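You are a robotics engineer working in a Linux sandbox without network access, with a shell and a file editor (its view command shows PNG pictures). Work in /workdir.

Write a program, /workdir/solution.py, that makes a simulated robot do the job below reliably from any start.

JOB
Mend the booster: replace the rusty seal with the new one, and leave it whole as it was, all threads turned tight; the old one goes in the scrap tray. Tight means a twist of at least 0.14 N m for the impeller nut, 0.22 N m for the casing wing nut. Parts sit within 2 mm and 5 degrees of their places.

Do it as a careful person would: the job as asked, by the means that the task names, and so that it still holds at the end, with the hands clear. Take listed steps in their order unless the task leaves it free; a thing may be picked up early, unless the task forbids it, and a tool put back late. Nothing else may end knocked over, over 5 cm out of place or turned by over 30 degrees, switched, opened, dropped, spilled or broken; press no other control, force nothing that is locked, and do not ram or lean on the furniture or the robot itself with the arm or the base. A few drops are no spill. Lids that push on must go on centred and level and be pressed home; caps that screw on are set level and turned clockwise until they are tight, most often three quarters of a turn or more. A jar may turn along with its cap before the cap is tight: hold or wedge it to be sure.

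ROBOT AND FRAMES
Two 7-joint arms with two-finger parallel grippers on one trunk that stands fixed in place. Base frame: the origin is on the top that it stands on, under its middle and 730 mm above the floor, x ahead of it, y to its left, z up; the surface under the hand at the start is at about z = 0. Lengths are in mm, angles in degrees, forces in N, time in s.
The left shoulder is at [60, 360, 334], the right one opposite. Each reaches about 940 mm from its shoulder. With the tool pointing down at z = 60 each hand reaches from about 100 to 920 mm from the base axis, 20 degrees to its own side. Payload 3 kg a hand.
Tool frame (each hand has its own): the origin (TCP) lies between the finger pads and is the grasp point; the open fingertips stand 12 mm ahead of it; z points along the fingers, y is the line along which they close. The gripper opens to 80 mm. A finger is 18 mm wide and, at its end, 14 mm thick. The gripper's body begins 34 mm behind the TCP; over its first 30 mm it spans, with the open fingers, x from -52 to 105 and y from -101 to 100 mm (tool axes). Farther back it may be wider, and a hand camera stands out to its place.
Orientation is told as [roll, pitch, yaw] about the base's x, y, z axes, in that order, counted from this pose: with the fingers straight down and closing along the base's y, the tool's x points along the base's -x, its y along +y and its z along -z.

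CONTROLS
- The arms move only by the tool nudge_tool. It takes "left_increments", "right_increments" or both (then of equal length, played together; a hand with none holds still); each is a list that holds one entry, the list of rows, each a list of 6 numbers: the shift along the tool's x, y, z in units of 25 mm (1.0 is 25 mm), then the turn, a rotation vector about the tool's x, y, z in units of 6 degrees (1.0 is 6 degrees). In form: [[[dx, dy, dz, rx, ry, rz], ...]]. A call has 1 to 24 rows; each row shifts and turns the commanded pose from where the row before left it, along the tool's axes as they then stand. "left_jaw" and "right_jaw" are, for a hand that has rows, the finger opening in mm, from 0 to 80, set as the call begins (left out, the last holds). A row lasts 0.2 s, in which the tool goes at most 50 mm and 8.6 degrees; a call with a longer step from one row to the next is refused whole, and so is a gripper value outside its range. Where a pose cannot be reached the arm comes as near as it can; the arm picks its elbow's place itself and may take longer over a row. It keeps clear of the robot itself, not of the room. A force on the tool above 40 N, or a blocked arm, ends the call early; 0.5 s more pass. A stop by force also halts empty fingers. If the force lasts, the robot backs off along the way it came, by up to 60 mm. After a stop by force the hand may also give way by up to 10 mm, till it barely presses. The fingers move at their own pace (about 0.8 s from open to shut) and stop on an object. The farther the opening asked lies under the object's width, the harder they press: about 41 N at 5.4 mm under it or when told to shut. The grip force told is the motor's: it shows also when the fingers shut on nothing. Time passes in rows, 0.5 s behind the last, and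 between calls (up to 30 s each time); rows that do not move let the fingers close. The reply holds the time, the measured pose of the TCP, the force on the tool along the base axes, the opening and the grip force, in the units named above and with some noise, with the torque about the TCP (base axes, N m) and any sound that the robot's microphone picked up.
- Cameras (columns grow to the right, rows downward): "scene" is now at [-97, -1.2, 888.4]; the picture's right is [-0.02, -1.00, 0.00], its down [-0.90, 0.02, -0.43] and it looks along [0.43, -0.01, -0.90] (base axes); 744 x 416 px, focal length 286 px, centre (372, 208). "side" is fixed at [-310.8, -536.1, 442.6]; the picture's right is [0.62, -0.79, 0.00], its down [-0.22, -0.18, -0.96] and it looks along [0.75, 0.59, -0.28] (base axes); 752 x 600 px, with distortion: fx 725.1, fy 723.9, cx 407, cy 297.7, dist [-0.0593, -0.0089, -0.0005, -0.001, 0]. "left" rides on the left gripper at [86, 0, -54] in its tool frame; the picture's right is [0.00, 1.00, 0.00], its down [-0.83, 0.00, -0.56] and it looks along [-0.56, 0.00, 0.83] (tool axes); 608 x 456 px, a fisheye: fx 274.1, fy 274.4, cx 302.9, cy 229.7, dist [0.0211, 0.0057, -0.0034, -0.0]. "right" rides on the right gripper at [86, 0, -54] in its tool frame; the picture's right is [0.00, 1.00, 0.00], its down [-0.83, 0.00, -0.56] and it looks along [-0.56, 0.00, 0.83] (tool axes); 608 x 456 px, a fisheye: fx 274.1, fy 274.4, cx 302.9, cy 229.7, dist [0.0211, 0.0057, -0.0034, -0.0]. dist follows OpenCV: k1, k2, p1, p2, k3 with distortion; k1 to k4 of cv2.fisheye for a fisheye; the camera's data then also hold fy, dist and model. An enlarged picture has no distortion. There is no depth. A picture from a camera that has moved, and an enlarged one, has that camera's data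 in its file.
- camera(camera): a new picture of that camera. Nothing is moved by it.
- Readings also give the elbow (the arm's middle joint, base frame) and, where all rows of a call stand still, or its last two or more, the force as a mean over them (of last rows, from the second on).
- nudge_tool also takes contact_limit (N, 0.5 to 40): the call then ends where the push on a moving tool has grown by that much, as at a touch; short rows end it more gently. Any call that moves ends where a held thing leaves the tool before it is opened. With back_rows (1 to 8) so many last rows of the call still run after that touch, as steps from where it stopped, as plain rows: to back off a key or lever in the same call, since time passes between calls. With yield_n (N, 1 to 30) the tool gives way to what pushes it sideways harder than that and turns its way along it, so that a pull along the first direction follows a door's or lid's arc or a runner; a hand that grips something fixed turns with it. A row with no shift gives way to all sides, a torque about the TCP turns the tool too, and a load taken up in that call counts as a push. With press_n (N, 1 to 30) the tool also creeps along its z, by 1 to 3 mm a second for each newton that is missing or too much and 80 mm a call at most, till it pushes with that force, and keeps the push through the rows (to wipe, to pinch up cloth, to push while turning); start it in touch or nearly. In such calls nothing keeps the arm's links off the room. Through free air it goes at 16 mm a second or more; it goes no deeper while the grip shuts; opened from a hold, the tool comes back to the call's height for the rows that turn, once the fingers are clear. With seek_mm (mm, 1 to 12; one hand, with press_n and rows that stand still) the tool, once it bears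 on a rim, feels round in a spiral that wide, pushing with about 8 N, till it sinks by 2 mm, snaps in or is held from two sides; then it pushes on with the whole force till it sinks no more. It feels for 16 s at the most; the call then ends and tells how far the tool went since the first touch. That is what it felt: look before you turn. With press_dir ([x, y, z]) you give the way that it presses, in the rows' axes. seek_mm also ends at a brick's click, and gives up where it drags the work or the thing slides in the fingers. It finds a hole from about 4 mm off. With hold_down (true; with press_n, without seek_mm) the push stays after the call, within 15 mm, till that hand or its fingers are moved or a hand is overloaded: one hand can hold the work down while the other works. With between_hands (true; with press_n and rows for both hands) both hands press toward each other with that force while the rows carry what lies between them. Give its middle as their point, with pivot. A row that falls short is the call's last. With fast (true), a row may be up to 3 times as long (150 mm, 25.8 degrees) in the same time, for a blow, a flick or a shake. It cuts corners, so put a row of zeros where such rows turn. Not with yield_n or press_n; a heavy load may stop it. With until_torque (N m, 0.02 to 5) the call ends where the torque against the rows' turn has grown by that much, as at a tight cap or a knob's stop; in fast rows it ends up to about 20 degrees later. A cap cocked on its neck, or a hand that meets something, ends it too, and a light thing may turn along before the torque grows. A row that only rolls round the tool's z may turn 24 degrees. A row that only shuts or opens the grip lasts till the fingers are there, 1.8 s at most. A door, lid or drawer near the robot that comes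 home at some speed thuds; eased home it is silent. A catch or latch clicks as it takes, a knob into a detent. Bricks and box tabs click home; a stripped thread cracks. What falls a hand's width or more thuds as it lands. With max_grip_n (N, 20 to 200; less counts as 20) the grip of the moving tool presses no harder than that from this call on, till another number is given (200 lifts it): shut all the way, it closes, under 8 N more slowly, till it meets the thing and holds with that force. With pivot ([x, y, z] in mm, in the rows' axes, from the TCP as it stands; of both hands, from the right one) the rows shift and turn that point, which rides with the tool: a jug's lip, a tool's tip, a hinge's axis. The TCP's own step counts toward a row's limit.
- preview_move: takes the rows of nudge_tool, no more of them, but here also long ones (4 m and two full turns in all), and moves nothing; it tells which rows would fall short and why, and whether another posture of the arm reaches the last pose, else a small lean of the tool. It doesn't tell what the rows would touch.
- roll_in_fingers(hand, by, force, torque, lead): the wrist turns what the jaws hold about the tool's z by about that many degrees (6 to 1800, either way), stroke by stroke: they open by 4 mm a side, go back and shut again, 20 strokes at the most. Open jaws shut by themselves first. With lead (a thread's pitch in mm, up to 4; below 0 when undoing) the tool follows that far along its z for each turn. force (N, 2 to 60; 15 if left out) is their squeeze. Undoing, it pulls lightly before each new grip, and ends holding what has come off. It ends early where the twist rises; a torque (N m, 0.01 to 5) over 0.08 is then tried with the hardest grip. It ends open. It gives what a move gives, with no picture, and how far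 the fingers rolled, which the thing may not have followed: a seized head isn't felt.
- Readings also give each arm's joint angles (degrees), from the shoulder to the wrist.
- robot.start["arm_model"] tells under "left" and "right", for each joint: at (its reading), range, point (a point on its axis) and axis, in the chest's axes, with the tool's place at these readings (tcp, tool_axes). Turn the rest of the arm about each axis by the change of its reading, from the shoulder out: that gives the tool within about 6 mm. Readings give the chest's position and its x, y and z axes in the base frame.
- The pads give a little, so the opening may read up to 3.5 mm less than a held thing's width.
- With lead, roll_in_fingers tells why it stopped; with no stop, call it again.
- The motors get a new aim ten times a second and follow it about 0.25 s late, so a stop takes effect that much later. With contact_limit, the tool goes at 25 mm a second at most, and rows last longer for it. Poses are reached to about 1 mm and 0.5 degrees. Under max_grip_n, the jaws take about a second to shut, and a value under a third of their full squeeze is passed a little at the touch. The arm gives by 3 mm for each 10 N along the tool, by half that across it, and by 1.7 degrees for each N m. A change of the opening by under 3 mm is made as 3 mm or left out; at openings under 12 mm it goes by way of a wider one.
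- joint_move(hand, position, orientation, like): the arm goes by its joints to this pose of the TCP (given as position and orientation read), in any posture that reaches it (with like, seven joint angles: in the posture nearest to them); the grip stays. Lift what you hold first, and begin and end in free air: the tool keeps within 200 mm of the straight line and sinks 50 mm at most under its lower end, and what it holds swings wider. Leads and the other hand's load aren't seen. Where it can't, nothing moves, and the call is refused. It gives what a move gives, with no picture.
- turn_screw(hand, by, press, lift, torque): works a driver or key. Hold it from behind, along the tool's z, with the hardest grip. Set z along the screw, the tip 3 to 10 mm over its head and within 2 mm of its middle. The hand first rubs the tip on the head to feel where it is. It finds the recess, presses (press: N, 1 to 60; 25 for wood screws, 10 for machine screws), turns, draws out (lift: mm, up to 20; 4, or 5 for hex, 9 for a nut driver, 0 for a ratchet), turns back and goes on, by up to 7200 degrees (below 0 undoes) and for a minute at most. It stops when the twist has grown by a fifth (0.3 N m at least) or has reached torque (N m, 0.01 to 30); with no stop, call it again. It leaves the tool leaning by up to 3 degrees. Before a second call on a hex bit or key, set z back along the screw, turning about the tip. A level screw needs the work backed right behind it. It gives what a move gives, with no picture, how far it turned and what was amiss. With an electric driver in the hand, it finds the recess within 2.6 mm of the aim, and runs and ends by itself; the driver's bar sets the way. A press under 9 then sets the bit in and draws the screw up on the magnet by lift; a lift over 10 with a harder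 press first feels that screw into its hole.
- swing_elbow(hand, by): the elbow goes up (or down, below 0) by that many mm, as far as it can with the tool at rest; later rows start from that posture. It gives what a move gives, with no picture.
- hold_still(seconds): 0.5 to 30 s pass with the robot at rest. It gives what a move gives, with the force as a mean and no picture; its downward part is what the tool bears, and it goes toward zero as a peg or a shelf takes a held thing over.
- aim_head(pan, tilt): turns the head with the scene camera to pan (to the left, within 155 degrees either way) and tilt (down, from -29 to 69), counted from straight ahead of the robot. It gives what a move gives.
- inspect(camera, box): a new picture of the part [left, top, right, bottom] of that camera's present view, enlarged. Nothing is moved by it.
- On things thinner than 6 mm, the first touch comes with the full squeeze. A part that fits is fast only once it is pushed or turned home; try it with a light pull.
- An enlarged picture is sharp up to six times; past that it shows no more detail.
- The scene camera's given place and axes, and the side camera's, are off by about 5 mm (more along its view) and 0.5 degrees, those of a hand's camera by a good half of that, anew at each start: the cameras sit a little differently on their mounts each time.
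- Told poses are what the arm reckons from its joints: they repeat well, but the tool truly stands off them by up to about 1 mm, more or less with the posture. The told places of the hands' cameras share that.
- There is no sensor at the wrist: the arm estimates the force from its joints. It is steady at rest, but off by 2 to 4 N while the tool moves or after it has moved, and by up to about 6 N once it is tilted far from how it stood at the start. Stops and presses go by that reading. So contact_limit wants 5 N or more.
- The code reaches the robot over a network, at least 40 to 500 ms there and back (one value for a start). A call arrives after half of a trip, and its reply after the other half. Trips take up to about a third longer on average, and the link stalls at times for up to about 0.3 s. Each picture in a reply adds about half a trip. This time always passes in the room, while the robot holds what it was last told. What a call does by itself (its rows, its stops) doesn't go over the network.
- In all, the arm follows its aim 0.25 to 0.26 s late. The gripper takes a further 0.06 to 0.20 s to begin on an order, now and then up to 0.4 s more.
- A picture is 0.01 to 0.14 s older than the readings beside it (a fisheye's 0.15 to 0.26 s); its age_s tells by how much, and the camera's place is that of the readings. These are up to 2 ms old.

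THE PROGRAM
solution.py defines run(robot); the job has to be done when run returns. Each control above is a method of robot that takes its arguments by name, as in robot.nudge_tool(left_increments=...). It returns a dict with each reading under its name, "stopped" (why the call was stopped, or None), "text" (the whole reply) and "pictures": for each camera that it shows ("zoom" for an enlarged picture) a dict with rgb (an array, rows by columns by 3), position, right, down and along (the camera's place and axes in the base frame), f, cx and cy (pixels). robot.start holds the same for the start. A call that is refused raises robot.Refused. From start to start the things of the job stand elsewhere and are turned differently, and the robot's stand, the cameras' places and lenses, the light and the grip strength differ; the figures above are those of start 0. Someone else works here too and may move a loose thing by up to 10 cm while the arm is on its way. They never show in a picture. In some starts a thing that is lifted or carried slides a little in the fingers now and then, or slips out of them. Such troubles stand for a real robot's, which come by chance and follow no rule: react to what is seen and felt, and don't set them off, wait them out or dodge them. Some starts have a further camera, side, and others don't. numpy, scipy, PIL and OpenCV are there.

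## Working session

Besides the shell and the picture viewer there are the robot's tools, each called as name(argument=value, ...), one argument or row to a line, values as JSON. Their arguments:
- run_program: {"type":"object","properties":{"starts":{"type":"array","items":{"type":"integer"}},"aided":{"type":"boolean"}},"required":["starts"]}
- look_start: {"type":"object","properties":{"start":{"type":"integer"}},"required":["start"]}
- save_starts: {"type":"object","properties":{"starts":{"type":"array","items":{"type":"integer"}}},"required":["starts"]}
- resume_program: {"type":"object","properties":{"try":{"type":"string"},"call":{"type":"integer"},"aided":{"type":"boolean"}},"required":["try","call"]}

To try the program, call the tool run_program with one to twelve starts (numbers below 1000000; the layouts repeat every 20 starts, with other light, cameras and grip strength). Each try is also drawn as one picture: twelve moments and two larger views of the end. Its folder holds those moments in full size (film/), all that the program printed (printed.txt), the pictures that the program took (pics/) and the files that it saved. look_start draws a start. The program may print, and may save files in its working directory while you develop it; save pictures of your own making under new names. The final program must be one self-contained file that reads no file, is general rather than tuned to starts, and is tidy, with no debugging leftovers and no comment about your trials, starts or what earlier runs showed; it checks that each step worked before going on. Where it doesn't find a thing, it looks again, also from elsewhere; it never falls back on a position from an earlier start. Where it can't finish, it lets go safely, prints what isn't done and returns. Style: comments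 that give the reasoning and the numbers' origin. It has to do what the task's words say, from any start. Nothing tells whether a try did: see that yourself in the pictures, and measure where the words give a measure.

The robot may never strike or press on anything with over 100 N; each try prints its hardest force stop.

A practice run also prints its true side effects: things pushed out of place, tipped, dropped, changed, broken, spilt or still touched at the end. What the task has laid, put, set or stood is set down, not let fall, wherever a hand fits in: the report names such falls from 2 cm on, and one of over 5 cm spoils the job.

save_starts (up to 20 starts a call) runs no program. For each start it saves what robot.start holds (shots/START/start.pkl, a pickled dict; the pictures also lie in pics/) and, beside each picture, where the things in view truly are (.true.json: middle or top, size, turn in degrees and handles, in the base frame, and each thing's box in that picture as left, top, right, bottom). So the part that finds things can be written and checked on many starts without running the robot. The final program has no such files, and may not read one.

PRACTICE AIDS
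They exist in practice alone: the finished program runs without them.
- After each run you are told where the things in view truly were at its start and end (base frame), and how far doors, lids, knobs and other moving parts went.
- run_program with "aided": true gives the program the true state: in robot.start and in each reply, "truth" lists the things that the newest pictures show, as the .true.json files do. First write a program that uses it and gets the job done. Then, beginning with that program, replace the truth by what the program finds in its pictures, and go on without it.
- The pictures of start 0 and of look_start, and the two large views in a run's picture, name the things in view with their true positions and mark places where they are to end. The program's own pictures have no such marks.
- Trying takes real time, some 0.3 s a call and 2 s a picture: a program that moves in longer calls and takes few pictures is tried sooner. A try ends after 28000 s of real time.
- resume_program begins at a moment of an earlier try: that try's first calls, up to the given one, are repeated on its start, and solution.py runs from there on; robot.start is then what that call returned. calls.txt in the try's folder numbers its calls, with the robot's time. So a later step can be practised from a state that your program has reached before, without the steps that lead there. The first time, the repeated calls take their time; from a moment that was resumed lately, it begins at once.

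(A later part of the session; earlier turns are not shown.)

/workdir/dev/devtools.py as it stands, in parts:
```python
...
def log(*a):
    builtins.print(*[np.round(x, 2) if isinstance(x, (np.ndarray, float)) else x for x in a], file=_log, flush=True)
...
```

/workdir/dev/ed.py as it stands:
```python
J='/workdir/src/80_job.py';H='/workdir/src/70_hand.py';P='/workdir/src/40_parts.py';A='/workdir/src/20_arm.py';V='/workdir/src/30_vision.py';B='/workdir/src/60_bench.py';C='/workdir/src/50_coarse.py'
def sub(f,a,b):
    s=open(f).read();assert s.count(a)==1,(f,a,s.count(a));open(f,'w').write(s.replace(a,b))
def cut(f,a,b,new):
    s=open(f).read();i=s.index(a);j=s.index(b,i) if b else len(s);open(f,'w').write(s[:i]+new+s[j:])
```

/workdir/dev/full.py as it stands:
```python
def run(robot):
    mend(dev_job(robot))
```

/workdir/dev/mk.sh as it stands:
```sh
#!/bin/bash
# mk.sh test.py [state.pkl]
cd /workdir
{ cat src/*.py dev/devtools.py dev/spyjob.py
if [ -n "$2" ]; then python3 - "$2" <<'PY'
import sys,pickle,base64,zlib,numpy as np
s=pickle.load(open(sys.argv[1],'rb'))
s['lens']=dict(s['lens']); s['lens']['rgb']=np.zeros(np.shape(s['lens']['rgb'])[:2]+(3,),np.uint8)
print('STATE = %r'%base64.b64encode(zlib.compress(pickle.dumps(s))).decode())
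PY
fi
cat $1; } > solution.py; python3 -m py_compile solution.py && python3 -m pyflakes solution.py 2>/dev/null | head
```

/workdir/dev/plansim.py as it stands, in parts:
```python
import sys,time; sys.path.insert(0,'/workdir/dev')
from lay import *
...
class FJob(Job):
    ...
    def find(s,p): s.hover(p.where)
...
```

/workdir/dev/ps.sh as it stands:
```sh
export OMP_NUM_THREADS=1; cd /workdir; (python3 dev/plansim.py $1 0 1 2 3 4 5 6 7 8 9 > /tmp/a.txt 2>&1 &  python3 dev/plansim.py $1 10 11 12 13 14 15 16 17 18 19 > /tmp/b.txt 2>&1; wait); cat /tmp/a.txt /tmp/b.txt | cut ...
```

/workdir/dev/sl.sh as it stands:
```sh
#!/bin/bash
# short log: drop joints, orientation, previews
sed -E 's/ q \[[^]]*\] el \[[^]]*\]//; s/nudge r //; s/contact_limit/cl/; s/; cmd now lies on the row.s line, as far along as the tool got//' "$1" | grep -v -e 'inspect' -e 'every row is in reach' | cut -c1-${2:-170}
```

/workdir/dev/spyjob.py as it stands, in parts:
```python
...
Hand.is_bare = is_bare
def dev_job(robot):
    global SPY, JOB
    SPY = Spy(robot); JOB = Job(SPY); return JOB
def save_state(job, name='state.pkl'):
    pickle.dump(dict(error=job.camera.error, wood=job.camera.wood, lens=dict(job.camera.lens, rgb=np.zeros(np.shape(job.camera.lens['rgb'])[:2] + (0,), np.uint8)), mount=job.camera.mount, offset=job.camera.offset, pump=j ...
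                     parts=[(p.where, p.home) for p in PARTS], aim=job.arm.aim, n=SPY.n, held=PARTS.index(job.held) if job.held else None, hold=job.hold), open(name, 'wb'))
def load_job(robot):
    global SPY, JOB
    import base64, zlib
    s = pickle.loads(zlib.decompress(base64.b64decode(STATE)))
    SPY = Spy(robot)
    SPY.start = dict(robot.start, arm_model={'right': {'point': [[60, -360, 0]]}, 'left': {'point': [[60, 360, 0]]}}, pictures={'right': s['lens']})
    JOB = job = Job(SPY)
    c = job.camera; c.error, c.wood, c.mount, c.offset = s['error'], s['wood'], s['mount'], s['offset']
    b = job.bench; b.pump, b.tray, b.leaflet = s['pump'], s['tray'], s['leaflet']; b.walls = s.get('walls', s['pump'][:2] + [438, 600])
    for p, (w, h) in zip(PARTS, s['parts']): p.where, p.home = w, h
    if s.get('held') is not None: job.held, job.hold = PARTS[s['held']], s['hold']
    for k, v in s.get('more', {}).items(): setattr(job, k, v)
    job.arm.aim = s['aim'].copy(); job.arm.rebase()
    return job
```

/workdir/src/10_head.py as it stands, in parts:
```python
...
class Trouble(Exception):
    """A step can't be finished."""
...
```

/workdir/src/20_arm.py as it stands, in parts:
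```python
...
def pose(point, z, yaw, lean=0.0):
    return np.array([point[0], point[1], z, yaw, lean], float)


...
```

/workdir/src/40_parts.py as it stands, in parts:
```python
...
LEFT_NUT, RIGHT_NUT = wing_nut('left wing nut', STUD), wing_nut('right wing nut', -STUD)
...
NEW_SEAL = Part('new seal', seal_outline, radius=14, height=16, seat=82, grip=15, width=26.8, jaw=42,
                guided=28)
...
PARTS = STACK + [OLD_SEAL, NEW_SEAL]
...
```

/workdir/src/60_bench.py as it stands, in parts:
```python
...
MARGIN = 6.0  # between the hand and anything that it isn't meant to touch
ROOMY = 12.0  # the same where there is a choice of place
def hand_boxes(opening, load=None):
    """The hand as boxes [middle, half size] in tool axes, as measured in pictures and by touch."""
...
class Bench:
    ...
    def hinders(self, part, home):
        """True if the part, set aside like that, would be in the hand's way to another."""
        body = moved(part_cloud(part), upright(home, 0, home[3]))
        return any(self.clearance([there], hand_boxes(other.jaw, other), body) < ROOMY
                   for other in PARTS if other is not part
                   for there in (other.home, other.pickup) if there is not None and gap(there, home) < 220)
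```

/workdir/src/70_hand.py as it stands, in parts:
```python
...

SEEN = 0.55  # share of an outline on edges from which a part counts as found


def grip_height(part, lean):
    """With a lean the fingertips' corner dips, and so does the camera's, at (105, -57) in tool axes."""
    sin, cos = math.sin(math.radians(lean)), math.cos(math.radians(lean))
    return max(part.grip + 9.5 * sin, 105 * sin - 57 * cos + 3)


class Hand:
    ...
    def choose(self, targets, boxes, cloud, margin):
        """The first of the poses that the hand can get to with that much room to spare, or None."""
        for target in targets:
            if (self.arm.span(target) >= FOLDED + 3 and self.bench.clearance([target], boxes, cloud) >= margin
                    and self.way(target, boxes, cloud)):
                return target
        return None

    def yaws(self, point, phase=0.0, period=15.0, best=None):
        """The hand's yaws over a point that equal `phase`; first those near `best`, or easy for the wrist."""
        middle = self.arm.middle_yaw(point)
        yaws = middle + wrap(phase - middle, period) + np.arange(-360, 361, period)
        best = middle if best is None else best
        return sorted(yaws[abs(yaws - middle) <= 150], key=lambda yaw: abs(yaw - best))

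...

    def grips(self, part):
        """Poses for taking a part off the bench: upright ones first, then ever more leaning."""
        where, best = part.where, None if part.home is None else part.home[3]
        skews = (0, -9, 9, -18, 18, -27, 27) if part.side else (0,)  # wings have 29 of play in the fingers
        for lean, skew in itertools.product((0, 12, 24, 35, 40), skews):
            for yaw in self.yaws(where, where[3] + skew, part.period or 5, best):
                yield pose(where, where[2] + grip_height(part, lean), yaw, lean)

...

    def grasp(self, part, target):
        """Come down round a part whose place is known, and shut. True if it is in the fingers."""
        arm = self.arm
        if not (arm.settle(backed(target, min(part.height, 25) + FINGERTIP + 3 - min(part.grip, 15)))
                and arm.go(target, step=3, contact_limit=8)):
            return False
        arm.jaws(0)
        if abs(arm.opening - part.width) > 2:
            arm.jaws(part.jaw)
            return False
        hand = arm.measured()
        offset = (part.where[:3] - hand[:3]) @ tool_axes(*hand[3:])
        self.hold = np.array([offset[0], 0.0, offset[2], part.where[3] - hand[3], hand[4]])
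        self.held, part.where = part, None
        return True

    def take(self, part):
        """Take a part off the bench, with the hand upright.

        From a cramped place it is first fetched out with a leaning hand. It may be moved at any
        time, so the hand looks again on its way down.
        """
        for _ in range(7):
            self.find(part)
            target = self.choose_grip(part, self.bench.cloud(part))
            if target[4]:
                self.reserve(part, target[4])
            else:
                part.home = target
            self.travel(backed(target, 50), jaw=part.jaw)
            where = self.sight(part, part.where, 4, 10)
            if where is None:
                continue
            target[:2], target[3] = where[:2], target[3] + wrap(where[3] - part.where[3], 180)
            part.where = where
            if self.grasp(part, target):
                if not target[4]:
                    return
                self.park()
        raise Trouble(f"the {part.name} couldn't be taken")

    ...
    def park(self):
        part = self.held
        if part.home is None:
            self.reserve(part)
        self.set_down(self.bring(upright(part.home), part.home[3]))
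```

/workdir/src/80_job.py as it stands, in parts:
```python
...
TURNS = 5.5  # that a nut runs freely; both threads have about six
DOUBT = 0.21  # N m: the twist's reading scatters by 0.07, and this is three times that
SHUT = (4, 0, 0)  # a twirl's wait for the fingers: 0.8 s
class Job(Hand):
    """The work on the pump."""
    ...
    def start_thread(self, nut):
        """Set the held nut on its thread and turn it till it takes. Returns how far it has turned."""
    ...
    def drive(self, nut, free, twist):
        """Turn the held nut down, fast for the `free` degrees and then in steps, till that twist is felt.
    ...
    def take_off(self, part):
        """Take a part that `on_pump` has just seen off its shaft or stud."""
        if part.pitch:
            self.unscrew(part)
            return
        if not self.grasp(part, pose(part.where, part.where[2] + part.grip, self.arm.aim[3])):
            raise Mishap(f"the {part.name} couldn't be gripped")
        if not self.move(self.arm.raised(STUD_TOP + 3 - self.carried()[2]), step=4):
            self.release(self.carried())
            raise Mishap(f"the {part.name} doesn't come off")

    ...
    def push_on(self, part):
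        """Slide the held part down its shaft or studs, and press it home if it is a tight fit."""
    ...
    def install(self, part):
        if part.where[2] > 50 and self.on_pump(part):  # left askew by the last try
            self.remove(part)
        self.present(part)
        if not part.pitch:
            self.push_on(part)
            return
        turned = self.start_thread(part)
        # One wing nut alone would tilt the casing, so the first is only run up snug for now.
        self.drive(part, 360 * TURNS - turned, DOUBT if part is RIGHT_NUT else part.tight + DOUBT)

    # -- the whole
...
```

```bash
cd /workdir; cat > /tmp/e6.py <<'E'
import sys; sys.path.insert(0,'/workdir/dev')
from ed import *
cut(H,'    def grips(self','    def grasp(','''    def grips(self, part, leans):
        """Poses for taking a part off the bench. Held as it was set down, it goes back turned as it was."""
        where, best = part.where, None if part.home is None else part.home[3]
        skews = (0, -9, 9, -18, 18, -27, 27) if part.side else (0,)  # wings have 29 of play in the fingers
        for lean, skew in itertools.product(leans, skews):
            for yaw in self.yaws(where, where[3] + skew, part.period or 5, best):
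                yield pose(where, where[2] + grip_height(part, lean), yaw, lean)

    def choose_grip(self, part, cloud):
        """Upright if possible. The boxes and balls err on the big side, so at a pinch 2 mm will do."""
        for leans, margin in (([0], ROOMY), (LEANS, MARGIN), (LEANS, 2)):
            target = self.choose(self.grips(part, leans), hand_boxes(part.jaw), cloud, margin)
            if target is not None:
                return target
        raise Trouble(f'the hand has no room to take the {part.name}')

''')
sub(H,'''counts as found
''','''counts as found
LEANS = (0, 12, 24, 35, -12, -24, 40)
''')
sub(H,'''    return max(part.grip + 9.5 * sin, 105''','''    return max(part.grip + 9.5 * abs(sin), 105''')
sub(H,'''            else:
                part.home = target
''','''            elif part.home is None:
                part.home = target
''')
sub(J,'''DOUBT = 0.21  # N m: the twist's reading scatters by 0.07, and this is three times that''','''DOUBT = 0.4  # N m: the twist's reading scatters by 0.1, and this is four times that''')
sub(J,'''        else:
            self.find(part)
''','''            return
        self.find(part)
        if self.bench.hinders(part, part.where):
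            self.take(part)
            self.park()
''')
sub(J,'''        if not part.pitch:
            self.push_on(part)
            return
        turned = self.start_thread(part)
        # One wing nut alone would tilt the casing, so the first is only run up snug for now.
        self.drive(part, 360 * TURNS - turned, DOUBT if part is RIGHT_NUT else part.tight + DOUBT)
''','''        if part.pitch:
            free = 360 * TURNS - self.start_thread(part)
            # One wing nut alone would tilt the casing, so the first is only run up snug for now.
            self.drive(part, free, DOUBT if part is RIGHT_NUT else part.tight + DOUBT)
        else:
            self.push_on(part)
        part.home = part.pickup = None
''')
f='/workdir/dev/spyjob.py'
sub(f,"parts=[(p.where, p.home) for p in PARTS]","parts=[(p.where, p.home) for p in PARTS], pickup=NEW_SEAL.pickup")
sub(f,"    if s.get('held')","    NEW_SEAL.pickup = s.get('pickup')\n    if s.get('held')")
sub(f,"def dev_job(robot):","""_share = Job.share_bench
def share_bench(self, seal):
    _share(self, seal); log('HOMES', *[(p.name, p.home) for p in PARTS], seal.pickup)
Job.share_bench = share_bench
def dev_job(robot):""")
E
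python3 /tmp/e6.py; bash dev/ps.sh 1 | cut -c1-170; dev/mk.sh dev/full.py
```

```text
0 prev 96 top 290 6s 165,30 420,-405 420,-255 195,-30 510,-345 540,-285 | new seal lean24 c7 | repark c13
1 prev 84 top 290 6s 420,90 480,-390 435,-270 180,-60 555,-300 405,-375 | tray lean 12 | new seal lean0 c7
2 prev 99 top 227 3s 495,-360 210,-75 405,-285 435,-150 390,-90 390,-165
3 prev 84 top 290 6s 540,-360 390,-420 420,-255 480,-345 540,-270 390,-360 | tray lean 20
4 prev 228 top 290 12s 525,-375 405,-405 390,-285 540,-315 195,-60 375,-135 | new seal lean35 c8 | repark c12
5 prev 96 top 227 3s 195,-60 510,-180 420,-255 405,-45 435,-120 360,-150
6 prev 84 top 227 7s 435,15 450,-150 405,-255 450,-375 495,-330 390,-360
7 prev 166 top 227 6s 345,180 60,75 390,-345 330,0 90,-30 300,-60 | new seal lean12 c8 | repark c13
8 prev 84 top 227 2s 225,-75 525,-195 420,-255 465,-150 450,-60 420,-135
9 prev 84 top 227 4s 150,-45 390,0 375,-285 495,-330 375,-90 360,-150 | new seal lean0 c7
10 prev 84 top 290 4s 315,135 495,-405 390,-360 120,-45 540,-330 360,-180 | tray lean 12
11 prev 84 top 290 8s 315,195 405,195 405,-405 195,150 165,75 345,-195
12 prev 285 top 290 10s 315,240 120,195 405,-315 135,30 120,-45 315,-165
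13 prev 84 top 227 6s 120,45 375,135 390,-405 375,-120 120,-45 375,-225 | new seal lean0 c10
14 prev 84 top 227 3s 540,-120 540,-195 420,-255 480,-165 435,-120 360,-150 | new seal lean0 c6
15 prev 96 top 290 4s 435,-390 180,-60 420,-255 495,-345 540,-270 390,-360 | right wing nut lean0 c7
16 prev 84 top 227 2s 480,-165 360,-75 420,-255 420,-120 330,-180 375,-135
17 prev 84 top 227 5s 180,-60 495,-360 420,-270 405,-375 540,-285 465,-165
18 prev 96 top 227 3s 405,-405 390,-105 375,-285 330,-165 480,-345 375,-165 | tray lean 20
19 prev 84 top 290 4s 510,-330 390,-360 420,-255 540,-255 210,-75 525,-195
```

run_program(
  starts=[240,241,243,244,245,247,251,252,254,255,257,259],
  aided=true,
)

```text
start 240: the program ran to its end; ended at 1263 s after 713 calls; force stops 0; side effects: none; picture: runs/033_start240/film.png
truly, at the start (base frame, mm): new seal middle [329.0, 146.0, 8.0], turned -34.0 degrees; blue booster casing middle [294.0, 40.0, 116.0], turned -90.0 degrees; casing wing nut middle [305.0, 98.0, 137.0], turned -90.0 degrees; casing wing nut middle [305.0, -18.0, 137.0], turned -90.0 degrees; scrap tray top [281.0, -105.0, 4.0], turned 35.0 degrees; booster pump leaflet middle [537.0, 45.0, 133.0], turned -99.0 degrees
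truly, at the end (base frame, mm): new seal middle [305.0, 40.0, 90.0], turned 174.0 degrees; closed pump impeller middle [305.0, 40.0, 113.0], turned -95.0 degrees; blue booster casing middle [294.0, 40.0, 116.0], turned -90.0 degrees; impeller nut middle [305.0, 40.0, 125.0], turned 82.0 degrees; casing wing nut middle [305.0, 98.0, 137.0], turned 65.0 degrees; casing wing nut middle [305.0, -18.0, 137.0], turned -101.0 degrees; rusty seal middle [283.0, -104.0, 12.0], turned -86.0 degrees; scrap tray top [281.0, -105.0, 4.0], turned 35.0 degrees; booster pump leaflet middle [537.0, 45.0, 133.0], turned -99.0 degrees; scrap tray middle [281.0, -105.0, 13.0], turned 35.0 degrees
The booster is mended.

start 241: the program ran to its end; ended at 1276 s after 684 calls; force stops 0; side effects: none; picture: runs/033_start241/film.png
truly, at the start (base frame, mm): new seal middle [380.0, -133.0, 8.0], turned 30.0 degrees; closed pump impeller middle [305.0, -10.0, 113.0], turned -90.0 degrees; blue booster casing middle [293.0, -10.0, 116.0], turned -90.0 degrees; impeller nut middle [305.0, -10.0, 125.0], turned -90.0 degrees; casing wing nut middle [305.0, 48.0, 137.0], turned -90.0 degrees; casing wing nut middle [305.0, -68.0, 137.0], turned -90.0 degrees; scrap tray top [285.0, -210.0, 4.0], turned -90.0 degrees; booster pump leaflet middle [581.0, 29.0, 133.0], turned -96.0 degrees; scrap tray middle [285.0, -210.0, 13.0], turned -90.0 degrees
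truly, at the end (base frame, mm): new seal middle [380.0, -133.0, 8.0], turned 30.0 degrees; closed pump impeller middle [305.0, -10.0, 113.0], turned -90.0 degrees; blue booster casing middle [431.0, -280.0, 34.0], turned -20.0 degrees; impeller nut middle [282.0, -24.0, 126.0], turned -153.0 degrees; casing wing nut middle [450.0, -404.0, 10.0], turned -118.0 degrees; casing wing nut middle [510.0, -359.0, 10.0], turned -81.0 degrees; rusty seal middle [305.0, -10.0, 90.0], turned -90.0 degrees; scrap tray top [285.0, -210.0, 4.0], turned -90.0 degrees; booster pump leaflet middle [581.0, 29.0, 133.0], turned -96.0 degrees
Trying again: the impeller nut slipped out of the fingers.
Trying again: the arm was stopped on its way (out of reach).
Trying again: the arm was stopped on its way (out of reach).
Stopped: the impeller nut isn't to be seen standing anywhere. Not done: take off the impeller nut, take off the impeller, take off the spacer, scrap the rusty seal, put on the new seal, put on the spacer, put on the impeller, put on the impeller nut, put on the casing, put on the right wing nut, put on the left wing nut, tighten the right wing nut, tighten the left wing nut

start 243: the program ran to its end; ended at 1268 s after 743 calls; force stops 0; side effects: none; picture: runs/033_start243/film.png
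truly, at the start (base frame, mm): new seal middle [279.0, 171.0, 8.0], turned 50.0 degrees; blue booster casing middle [243.0, -10.0, 116.0], turned -90.0 degrees; impeller nut middle [255.0, -10.0, 125.0], turned -90.0 degrees; casing wing nut middle [255.0, 48.0, 137.0], turned -90.0 degrees; casing wing nut middle [255.0, -68.0, 137.0], turned -90.0 degrees; scrap tray top [235.0, -210.0, 4.0], turned -90.0 degrees; booster pump leaflet middle [495.0, 82.0, 133.0], turned -110.0 degrees; scrap tray middle [235.0, -210.0, 13.0], turned -90.0 degrees
truly, at the end (base frame, mm): new seal middle [255.0, -10.0, 90.0], turned 27.0 degrees; closed pump impeller middle [255.0, -10.0, 113.0], turned -93.0 degrees; blue booster casing middle [244.0, -10.0, 116.0], turned -91.0 degrees; impeller nut middle [255.0, -10.0, 125.0], turned 91.0 degrees; casing wing nut middle [255.0, 48.0, 137.0], turned 74.0 degrees; casing wing nut middle [255.0, -68.0, 137.0], turned -52.0 degrees; rusty seal middle [248.0, -209.0, 12.0], turned 3.0 degrees; scrap tray top [235.0, -210.0, 4.0], turned -90.0 degrees; booster pump leaflet middle [495.0, 82.0, 133.0], turned -110.0 degrees; scrap tray middle [235.0, -210.0, 13.0], turned -90.0 degrees
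Trying again: the casing has slid in the fingers.
Trying again: the casing has slid in the fingers.
Trying again: the left wing nut slipped out of the fingers.
The booster is mended.

start 244: the program ran to its end; ended at 715 s after 540 calls; force stops 0; side effects: none; picture: runs/033_start244/film.png
truly, at the start (base frame, mm): new seal middle [143.0, 265.0, 8.0], turned 28.0 degrees; blue booster casing middle [293.0, 40.0, 116.0], turned -90.0 degrees; impeller nut middle [305.0, 40.0, 125.0], turned -90.0 degrees; casing wing nut middle [305.0, 98.0, 137.0], turned -90.0 degrees; casing wing nut middle [305.0, -18.0, 137.0], turned -90.0 degrees; scrap tray top [285.0, -160.0, 4.0], turned -90.0 degrees; booster pump leaflet middle [545.0, 5.0, 133.0], turned -95.0 degrees
truly, at the end (base frame, mm): new seal middle [305.0, 40.0, 90.0], turned -2.0 degrees; closed pump impeller middle [305.0, 40.0, 113.0], turned -90.0 degrees; blue booster casing middle [397.0, -308.0, 34.0], turned -40.0 degrees; impeller nut middle [442.0, 111.0, 7.0], turned 36.0 degrees; casing wing nut middle [390.0, -420.0, 10.0], turned -156.0 degrees; casing wing nut middle [165.0, 15.0, 10.0], turned -130.0 degrees; rusty seal middle [296.0, -161.0, 12.0], turned -150.0 degrees; scrap tray top [285.0, -160.0, 4.0], turned -90.0 degrees; booster pump leaflet middle [545.0, 5.0, 133.0], turned -95.0 degrees; scrap tray middle [285.0, -160.0, 13.0], turned -90.0 degrees
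Trying again: the impeller nut slipped out of the fingers.
Stopped: the hand has no room to take the impeller nut. Not done: put on the impeller nut, put on the casing, put on the right wing nut, put on the left wing nut, tighten the right wing nut, tighten the left wing nut

start 245: the program ran to its end; ended at 1375 s after 706 calls; force stops 0; side effects: none; picture: runs/033_start245/film.png
truly, at the start (base frame, mm): new seal middle [183.0, 200.0, 8.0], turned 169.0 degrees; blue booster casing middle [243.0, 90.0, 116.0], turned -90.0 degrees; impeller nut middle [255.0, 90.0, 125.0], turned -90.0 degrees; casing wing nut middle [255.0, 148.0, 137.0], turned -90.0 degrees; casing wing nut middle [255.0, 32.0, 137.0], turned -90.0 degrees; scrap tray top [303.0, -55.0, 4.0], turned 18.0 degrees; booster pump leaflet middle [527.0, 169.0, 133.0], turned -82.0 degrees; scrap tray middle [303.0, -55.0, 13.0], turned 18.0 degrees
truly, at the end (base frame, mm): new seal middle [255.0, 90.0, 90.0], turned -81.0 degrees; closed pump impeller middle [255.0, 90.0, 113.0], turned -90.0 degrees; blue booster casing middle [244.0, 90.0, 116.0], turned -90.0 degrees; impeller nut middle [255.0, 90.0, 125.0], turned 100.0 degrees; casing wing nut middle [255.0, 148.0, 137.0], turned 104.0 degrees; casing wing nut middle [255.0, 32.0, 137.0], turned -91.0 degrees; rusty seal middle [304.0, -55.0, 12.0], turned -83.0 degrees; scrap tray top [303.0, -55.0, 4.0], turned 18.0 degrees; booster pump leaflet middle [527.0, 169.0, 133.0], turned -82.0 degrees; scrap tray middle [303.0, -55.0, 13.0], turned 18.0 degrees
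Trying again: the casing has slid in the fingers.
The booster is mended.

start 247: the program ran to its end; ended at 326 s after 213 calls; force stops 0; side effects: sp wing is still touched; picture: runs/033_start247/film.png
truly, at the start (base frame, mm): new seal middle [116.0, 212.0, 8.0], turned -98.0 degrees; blue booster casing middle [194.0, 90.0, 116.0], turned -90.0 degrees; casing wing nut middle [205.0, 148.0, 137.0], turned -90.0 degrees; casing wing nut middle [205.0, 32.0, 137.0], turned -90.0 degrees; scrap tray top [208.0, -55.0, 4.0], turned -126.0 degrees; booster pump leaflet middle [483.0, -28.0, 133.0], turned -93.0 degrees
truly, at the end (base frame, mm): new seal middle [116.0, 212.0, 8.0], turned -98.0 degrees; closed pump impeller middle [205.0, 90.0, 113.0], turned -90.0 degrees; blue booster casing middle [194.0, 90.0, 116.0], turned -90.0 degrees; impeller nut middle [205.0, 90.0, 125.0], turned -90.0 degrees; casing wing nut middle [346.0, 180.0, 10.0], turned 161.0 degrees; casing wing nut middle [60.0, 74.0, 325.0], turned 33.0 degrees; scrap tray top [208.0, -55.0, 4.0], turned -126.0 degrees; scrap tray middle [208.0, -55.0, 13.0], turned -126.0 degrees
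Trying again: the arm was stopped on its way (out of reach).
Trying again: the arm was stopped on its way (out of reach).
Trying again: the arm was stopped on its way (out of reach).
Trying again: the arm was stopped on its way (out of reach).
Trying again: the arm was stopped on its way (out of reach).
Stopped: the arm was stopped on its way (out of reach). Not done: take off the right wing nut, take off the casing, take off the impeller nut, take off the impeller, take off the spacer, scrap the rusty seal, put on the new seal, put on the spacer, put on the impeller, put on the impeller nut, put on the casing, put on the right wing nut, put on the left wing nut, tighten the right wing nut, tighten the left wing nut
Not set aside: the arm was stopped on its way (out of reach).

start 251: the program ran to its end; ended at 1267 s after 690 calls; force stops 0; side effects: none; picture: runs/033_start251/film.png
truly, at the start (base frame, mm): new seal middle [138.0, -4.0, 8.0], turned 173.0 degrees; blue booster casing middle [293.0, 40.0, 116.0], turned -90.0 degrees; impeller nut middle [305.0, 40.0, 125.0], turned -90.0 degrees; casing wing nut middle [305.0, 98.0, 137.0], turned -90.0 degrees; casing wing nut middle [305.0, -18.0, 137.0], turned -90.0 degrees; scrap tray top [256.0, -85.0, 4.0], turned -173.0 degrees; booster pump leaflet middle [503.0, -89.0, 133.0], turned -92.0 degrees
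truly, at the end (base frame, mm): new seal middle [305.0, 40.0, 90.0], turned 137.0 degrees; closed pump impeller middle [305.0, 40.0, 113.0], turned -94.0 degrees; blue booster casing middle [294.0, 40.0, 116.0], turned -91.0 degrees; impeller nut middle [305.0, 40.0, 125.0], turned 88.0 degrees; casing wing nut middle [305.0, 98.0, 137.0], turned -96.0 degrees; casing wing nut middle [305.0, -18.0, 137.0], turned -109.0 degrees; rusty seal middle [257.0, -86.0, 12.0], turned -82.0 degrees; scrap tray top [256.0, -85.0, 4.0], turned -173.0 degrees; booster pump leaflet middle [503.0, -89.0, 133.0], turned -92.0 degrees; scrap tray middle [256.0, -85.0, 13.0], turned -173.0 degrees
The booster is mended.

start 252: the program ran to its end; ended at 1501 s after 898 calls; force stops 0; side effects: none; picture: runs/033_start252/film.png
truly, at the start (base frame, mm): new seal middle [105.0, 128.0, 8.0], turned -45.0 degrees; blue booster casing middle [244.0, 90.0, 116.0], turned -90.0 degrees; casing wing nut middle [255.0, 148.0, 137.0], turned -90.0 degrees; casing wing nut middle [255.0, 32.0, 137.0], turned -90.0 degrees; scrap tray top [238.0, -51.0, 4.0], turned 12.0 degrees; booster pump leaflet middle [465.0, -4.0, 133.0], turned -84.0 degrees
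truly, at the end (base frame, mm): new seal middle [255.0, 90.0, 90.0], turned -85.0 degrees; closed pump impeller middle [255.0, 90.0, 113.0], turned -91.0 degrees; blue booster casing middle [244.0, 90.0, 116.0], turned -91.0 degrees; impeller nut middle [255.0, 90.0, 125.0], turned 93.0 degrees; casing wing nut middle [255.0, 148.0, 137.0], turned 54.0 degrees; casing wing nut middle [255.0, 32.0, 137.0], turned -83.0 degrees; rusty seal middle [238.0, -51.0, 12.0], turned -77.0 degrees; scrap tray top [238.0, -51.0, 4.0], turned 12.0 degrees; booster pump leaflet middle [465.0, -4.0, 133.0], turned -84.0 degrees; scrap tray middle [238.0, -51.0, 13.0], turned 12.0 degrees
The booster is mended.

start 254: the program ran to its end; ended at 1175 s after 690 calls; force stops 0; side effects: none; picture: runs/033_start254/film.png
truly, at the start (base frame, mm): new seal middle [428.0, 175.0, 8.0], turned -164.0 degrees; blue booster casing middle [294.0, 90.0, 116.0], turned -90.0 degrees; impeller nut middle [305.0, 90.0, 125.0], turned -90.0 degrees; casing wing nut middle [305.0, 148.0, 137.0], turned -90.0 degrees; casing wing nut middle [305.0, 32.0, 137.0], turned -90.0 degrees; scrap tray top [324.0, -66.0, 4.0], turned -126.0 degrees; booster pump leaflet middle [596.0, 168.0, 133.0], turned -97.0 degrees; scrap tray middle [324.0, -66.0, 13.0], turned -126.0 degrees
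truly, at the end (base frame, mm): new seal middle [305.0, 90.0, 90.0], turned -70.0 degrees; closed pump impeller middle [305.0, 90.0, 113.0], turned -96.0 degrees; blue booster casing middle [294.0, 90.0, 116.0], turned -91.0 degrees; impeller nut middle [305.0, 90.0, 125.0], turned 83.0 degrees; casing wing nut middle [305.0, 148.0, 137.0], turned 72.0 degrees; casing wing nut middle [305.0, 32.0, 137.0], turned -92.0 degrees; rusty seal middle [325.0, -68.0, 12.0], turned -81.0 degrees; scrap tray top [324.0, -66.0, 4.0], turned -126.0 degrees; booster pump leaflet middle [596.0, 168.0, 133.0], turned -97.0 degrees; scrap tray middle [324.0, -66.0, 13.0], turned -126.0 degrees
The booster is mended.

start 255: the program ran to its end; ended at 1357 s after 1669 calls; force stops 0; side effects: none; picture: runs/033_start255/film.png
truly, at the start (base frame, mm): new seal middle [82.0, 62.0, 8.0], turned 88.0 degrees; blue booster casing middle [294.0, 40.0, 116.0], turned -90.0 degrees; impeller nut middle [305.0, 40.0, 125.0], turned -90.0 degrees; casing wing nut middle [305.0, 98.0, 137.0], turned -90.0 degrees; casing wing nut middle [305.0, -18.0, 137.0], turned -90.0 degrees; scrap tray top [271.0, -99.0, 4.0], turned -144.0 degrees; booster pump leaflet middle [488.0, 70.0, 133.0], turned -92.0 degrees
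truly, at the end (base frame, mm): new seal middle [305.0, 40.0, 90.0], turned 21.0 degrees; closed pump impeller middle [305.0, 40.0, 113.0], turned -93.0 degrees; blue booster casing middle [294.0, 40.0, 116.0], turned -90.0 degrees; impeller nut middle [305.0, 40.0, 125.0], turned 90.0 degrees; casing wing nut middle [305.0, 98.0, 137.0], turned 79.0 degrees; casing wing nut middle [305.0, -18.0, 137.0], turned -55.0 degrees; rusty seal middle [272.0, -97.0, 12.0], turned -84.0 degrees; scrap tray top [271.0, -99.0, 4.0], turned -144.0 degrees; booster pump leaflet middle [505.0, 76.0, 133.0], turned -88.0 degrees; scrap tray middle [271.0, -99.0, 13.0], turned -144.0 degrees
The booster is mended.

start 257: the program ran to its end; ended at 1272 s after 678 calls; force stops 0; side effects: none; picture: runs/033_start257/film.png
truly, at the start (base frame, mm): new seal middle [423.0, -110.0, 8.0], turned -15.0 degrees; blue booster casing middle [293.0, -10.0, 116.0], turned -90.0 degrees; impeller nut middle [305.0, -10.0, 125.0], turned -90.0 degrees; casing wing nut middle [305.0, 48.0, 137.0], turned -90.0 degrees; casing wing nut middle [305.0, -68.0, 137.0], turned -90.0 degrees; scrap tray top [316.0, -159.0, 4.0], turned -130.0 degrees; booster pump leaflet middle [595.0, 47.0, 133.0], turned -82.0 degrees; scrap tray middle [316.0, -159.0, 13.0], turned -130.0 degrees
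truly, at the end (base frame, mm): new seal middle [305.0, -10.0, 90.0], turned 70.0 degrees; closed pump impeller middle [305.0, -10.0, 113.0], turned -93.0 degrees; blue booster casing middle [294.0, -10.0, 116.0], turned -90.0 degrees; impeller nut middle [305.0, -10.0, 125.0], turned 87.0 degrees; casing wing nut middle [305.0, 48.0, 137.0], turned 62.0 degrees; casing wing nut middle [305.0, -68.0, 137.0], turned -51.0 degrees; rusty seal middle [316.0, -159.0, 12.0], turned -101.0 degrees; scrap tray top [316.0, -159.0, 4.0], turned -130.0 degrees; booster pump leaflet middle [595.0, 47.0, 133.0], turned -82.0 degrees; scrap tray middle [316.0, -159.0, 13.0], turned -130.0 degrees
The booster is mended.

start 259: the program ran to its end; ended at 1237 s after 688 calls; force stops 0; side effects: none; picture: runs/033_start259/film.png
truly, at the start (base frame, mm): new seal middle [406.0, 152.0, 8.0], turned -45.0 degrees; blue booster casing middle [293.0, 40.0, 116.0], turned -90.0 degrees; impeller nut middle [305.0, 40.0, 125.0], turned -90.0 degrees; casing wing nut middle [305.0, 98.0, 137.0], turned -90.0 degrees; casing wing nut middle [305.0, -18.0, 137.0], turned -90.0 degrees; scrap tray top [339.0, -108.0, 4.0], turned 69.0 degrees; booster pump leaflet middle [563.0, 102.0, 133.0], turned -96.0 degrees
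truly, at the end (base frame, mm): new seal middle [305.0, 40.0, 90.0], turned 39.0 degrees; closed pump impeller middle [305.0, 40.0, 113.0], turned -93.0 degrees; blue booster casing middle [294.0, 40.0, 116.0], turned -90.0 degrees; impeller nut middle [305.0, 40.0, 125.0], turned 90.0 degrees; casing wing nut middle [305.0, 98.0, 137.0], turned 66.0 degrees; casing wing nut middle [305.0, -18.0, 137.0], turned -85.0 degrees; rusty seal middle [339.0, -107.0, 12.0], turned -98.0 degrees; scrap tray top [339.0, -108.0, 4.0], turned 69.0 degrees; booster pump leaflet middle [563.0, 102.0, 133.0], turned -96.0 degrees; scrap tray middle [339.0, -108.0, 13.0], turned 69.0 degrees
The booster is mended.
```

```bash
cd /workdir; for s in 241 244 243; do echo == $s; dev/sl.sh runs/033_start$s/log.txt 230 | grep -B5 -A3 'slipped out' ; done
```

```text
== 241
  #200 t505 3  [305.7, -9.9, 140.7] [-0.1, -0.1, -169.8] F [7.4, 2.5, -8.2] Mz 0.02 op 18.4 g 35.9  
  #201 t509 14 jaw=30.0 [305.1, -9.5, 140.0] [0.3, 0.1, 10.0] F [0.6, 0.4, 0.3] Mz 0.04 op 30.4 g 0.0  
  #202 t513 13 jaw=0.0 [305.0, -9.8, 140.3] [-0.2, -0.1, -170.2] F [0.0, 0.1, 0.1] Mz 0.06 op 18.4 g 35.8  
  #203 t514 3  [305.3, -9.9, 144.3] [-0.2, -0.1, -170.2] F [0.1, -0.5, -0.6] Mz -0.12 op 18.4 g 36.1  
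  #204 t516 2  [305.1, -10.4, 215.8] [-0.2, -0.1, -170.2] F [0.2, 0.2, 0.5] Mz -0.13 op 0.0 g 25.0  2: the held thing left the tool; cmd is now the measured one 
PRINT Trying again: the impeller nut slipped out of the fingers.
  #208 t524 24  [180.0, -60.1, 216.2] [0.0, -0.2, 30.0] F [0.2, -0.5, -0.8] Mz -0.14 op 0.0 g 25.1  
BARE [180. -60.   0.] True
  #210 t526 swing r 0 hand=right by=200 [180.2, -60.1, 215.9] [-0.1, -0.2, 30.0] F [-0.6, 1.2, -0.2] Mz -0.07 op 0.0 g 25.3  right hand out of reach, approached as far as the arm can: row 1
== 244
  #304 t431 3  [305.6, 40.2, 140.6] [0.1, 0.0, -166.1] F [3.0, 2.9, -14.9] Mz -0.21 op 18.5 g 27.4  
  #305 t434 14 jaw=30.0 [305.0, 39.9, 140.5] [0.2, 0.1, 13.6] F [-0.9, -2.1, -0.9] Mz -0.07 op 29.5 g 0.0  
  #306 t438 13 jaw=0.0 [305.0, 40.1, 140.7] [0.0, 0.0, -166.4] F [-1.8, -0.7, -1.7] Mz -0.07 op 18.5 g 26.8  
  #307 t439 3  [304.9, 40.0, 144.7] [0.0, -0.1, -166.5] F [-3.6, -0.4, -2.8] Mz -0.01 op 18.5 g 26.8  
  #308 t440 2  [305.0, 40.0, 215.0] [0.0, -0.1, -166.5] F [-0.8, -1.6, -3.0] Mz -0.03 op 0.0 g 21.0  2: the held thing left the tool; cmd is now the measured one heard: thud
PRINT Trying again: the impeller nut slipped out of the fingers.
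  #312 t444 16  [554.9, -314.8, 215.2] [-0.1, 0.1, 120.0] F [-0.4, 0.7, -1.5] Mz -0.09 op 0.0 g 21.0  
BARE [ 555. -315.    0.] True
  #315 t449 18 jaw=30.0 [304.2, 39.8, 163.5] [-0.1, 0.1, 90.0] F [-1.9, -1.3, -0.6] Mz 0.01 op 29.9 g 0.0  
== 243
  #628 t1083 2  [539.4, -359.8, 35.3] [-0.1, 0.2, -15.7] F [-1.2, 0.6, 0.5] Mz 0.11 op 38.8 g 0.1  
  #629 t1084 2  [539.4, -359.8, 35.2] [-0.1, 0.2, -15.7] F [-1.2, 0.6, 0.5] Mz 0.1 op 38.8 g 0.0  
  #630 t1086 7 cl=8 [540.4, -359.5, 14.1] [-0.1, 0.2, -15.7] F [-0.2, 0.1, 0.5] Mz 0.08 op 38.8 g 0.2  
  #631 t1087 1 jaw=0.0 [540.4, -359.5, 14.2] [-0.1, 0.2, -15.7] F [-0.4, 0.1, 0.7] Mz 0.06 op 14.8 g 38.7  
  #632 t1089 6  [540.6, -360.4, 214.7] [-0.1, 0.2, -15.7] F [-0.9, 1.3, -1.3] Mz 0.02 op 0.0 g 30.5  6: the held thing left the tool; cmd is now the measured one heard: thud
PRINT Trying again: the left wing nut slipped out of the fingers.
  #635 t1094 21  [540.2, -360.4, 214.9] [0.1, 0.0, 119.9] F [0.0, -0.3, -0.9] Mz 0.12 op 0.0 g 30.1  
FIT fit15 left wing nut [ 541.31 -360.31    0.    -24.34    0.      0.  ] share 0.76 guess [  0.7   0.1   0.  -24.3   0.    0. ] true [ 542. -361.    0.  156.    0.    0.]
  #639 t1100 24 jaw=39.0 [540.9, -361.5, 139.8] [0.1, 0.0, -24.5] F [-0.9, 0.0, 0.6] Mz 0.09 op 39.0 g 0.1  
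```

```bash
cd /workdir; echo == 247; grep -v -e inspect runs/033_start247/log.txt | grep -m1 -B6 -A4 'stopped on its way' | cut -c1-420; echo == 241;  grep -v -e inspect runs/033_start241/log.txt | grep -m1 -B3 -A1 'stopped on its way' | cut -c1-420
```

```text
== 247
  #176 t288 nudge r 14 jaw=39.0 [204.5, 32.1, 147.0] [-0.1, 0.0, 24.7] F [0.4, -1.5, -1.2] Mz 0.14 op 39.2 g 0.0 q [52, -2, 18, 153, 1, 29, 44] el [83, -289, 652]  
  #177 t292 nudge r 13 jaw=0.0 [204.8, 32.3, 147.3] [0.0, 0.3, -155.3] F [0.7, -0.8, -1.5] Mz 0.04 op 14.9 g 31.1 q [53, -2, 16, 153, 1, 28, -135] el [83, -290, 652]  
  #178 t293 nudge r 3  [204.9, 31.9, 151.0] [0.0, 0.3, -155.4] F [0.2, -1.1, -2.8] Mz -0.13 op 14.9 g 31.1 q [53, -2, 16, 153, 1, 29, -136] el [81, -293, 653]  
  #179 t294 nudge r 2  [204.7, 32.1, 215.9] [0.0, 0.2, -155.4] F [-1.3, -2.0, -0.9] Mz -0.1 op 14.9 g 31.4 q [59, -12, 11, 151, 3, 40, -137] el [53, -340, 660]  
  #180 preview every row is in reach
  #181 t298 nudge r 10  [59.6, 75.7, 180.2] [-0.2, -0.1, -140.2] F [-0.9, -3.6, -0.5] Mz -0.08 op 14.9 g 30.5 q [160, -12, -72, 149, -19, 36, -116] el [124, -300, 649]  right hand out of reach, approached as far as the arm can: row 6 (row 6: the arm would meet the robot's body; short by 35.0 mm and 0.0 degrees)
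PRINT Trying again: the arm was stopped on its way (out of reach).
  #182 t299 nudge r 1  [60.0, 75.7, 180.1] [0.3, 0.0, -140.3] F [-0.3, -3.9, -0.5] Mz -0.07 op 14.9 g 31.2 q [160, -12, -72, 148, -19, 37, -116] el [122, -299, 649]  
  #183 t300 nudge r 1  [59.9, 75.7, 215.2] [0.3, -0.1, -140.3] F [-0.5, -3.3, -1.5] Mz -0.08 op 14.9 g 31.1 q [150, -17, -61, 147, -22, 44, -114] el [143, -324, 648]  
  #184 t301 swing r 0 hand=right by=200 [60.0, 75.8, 215.0] [0.3, 0.0, -140.3] F [-0.7, -3.3, -0.9] Mz -0.04 op 14.9 g 30.8 q [141, -14, -52, 147, -16, 42, -118] el [120, -325, 653]  right hand out of reach, approached as far as the arm can: row 1
  #186 preview every row is in reach
== 241
  #303 preview every row is in reach
  #304 preview every row is in reach
  #305 t683 nudge r 22  [82.2, 100.3, 215.7] [0.1, -0.1, 2.6] F [1.0, 0.0, -0.5] Mz 0.05 op 30.0 g 0.0 q [76, -5, 12, 143, 1, 41, 84] el [57, -303, 656]  right hand out of reach, approached as far as the arm can: row 20 (row 20: the arm would meet the robot's body; short by 8.0 mm and 3.0 degrees)
PRINT Trying again: the arm was stopped on its way (out of reach).
  #306 preview every row is in reach
```

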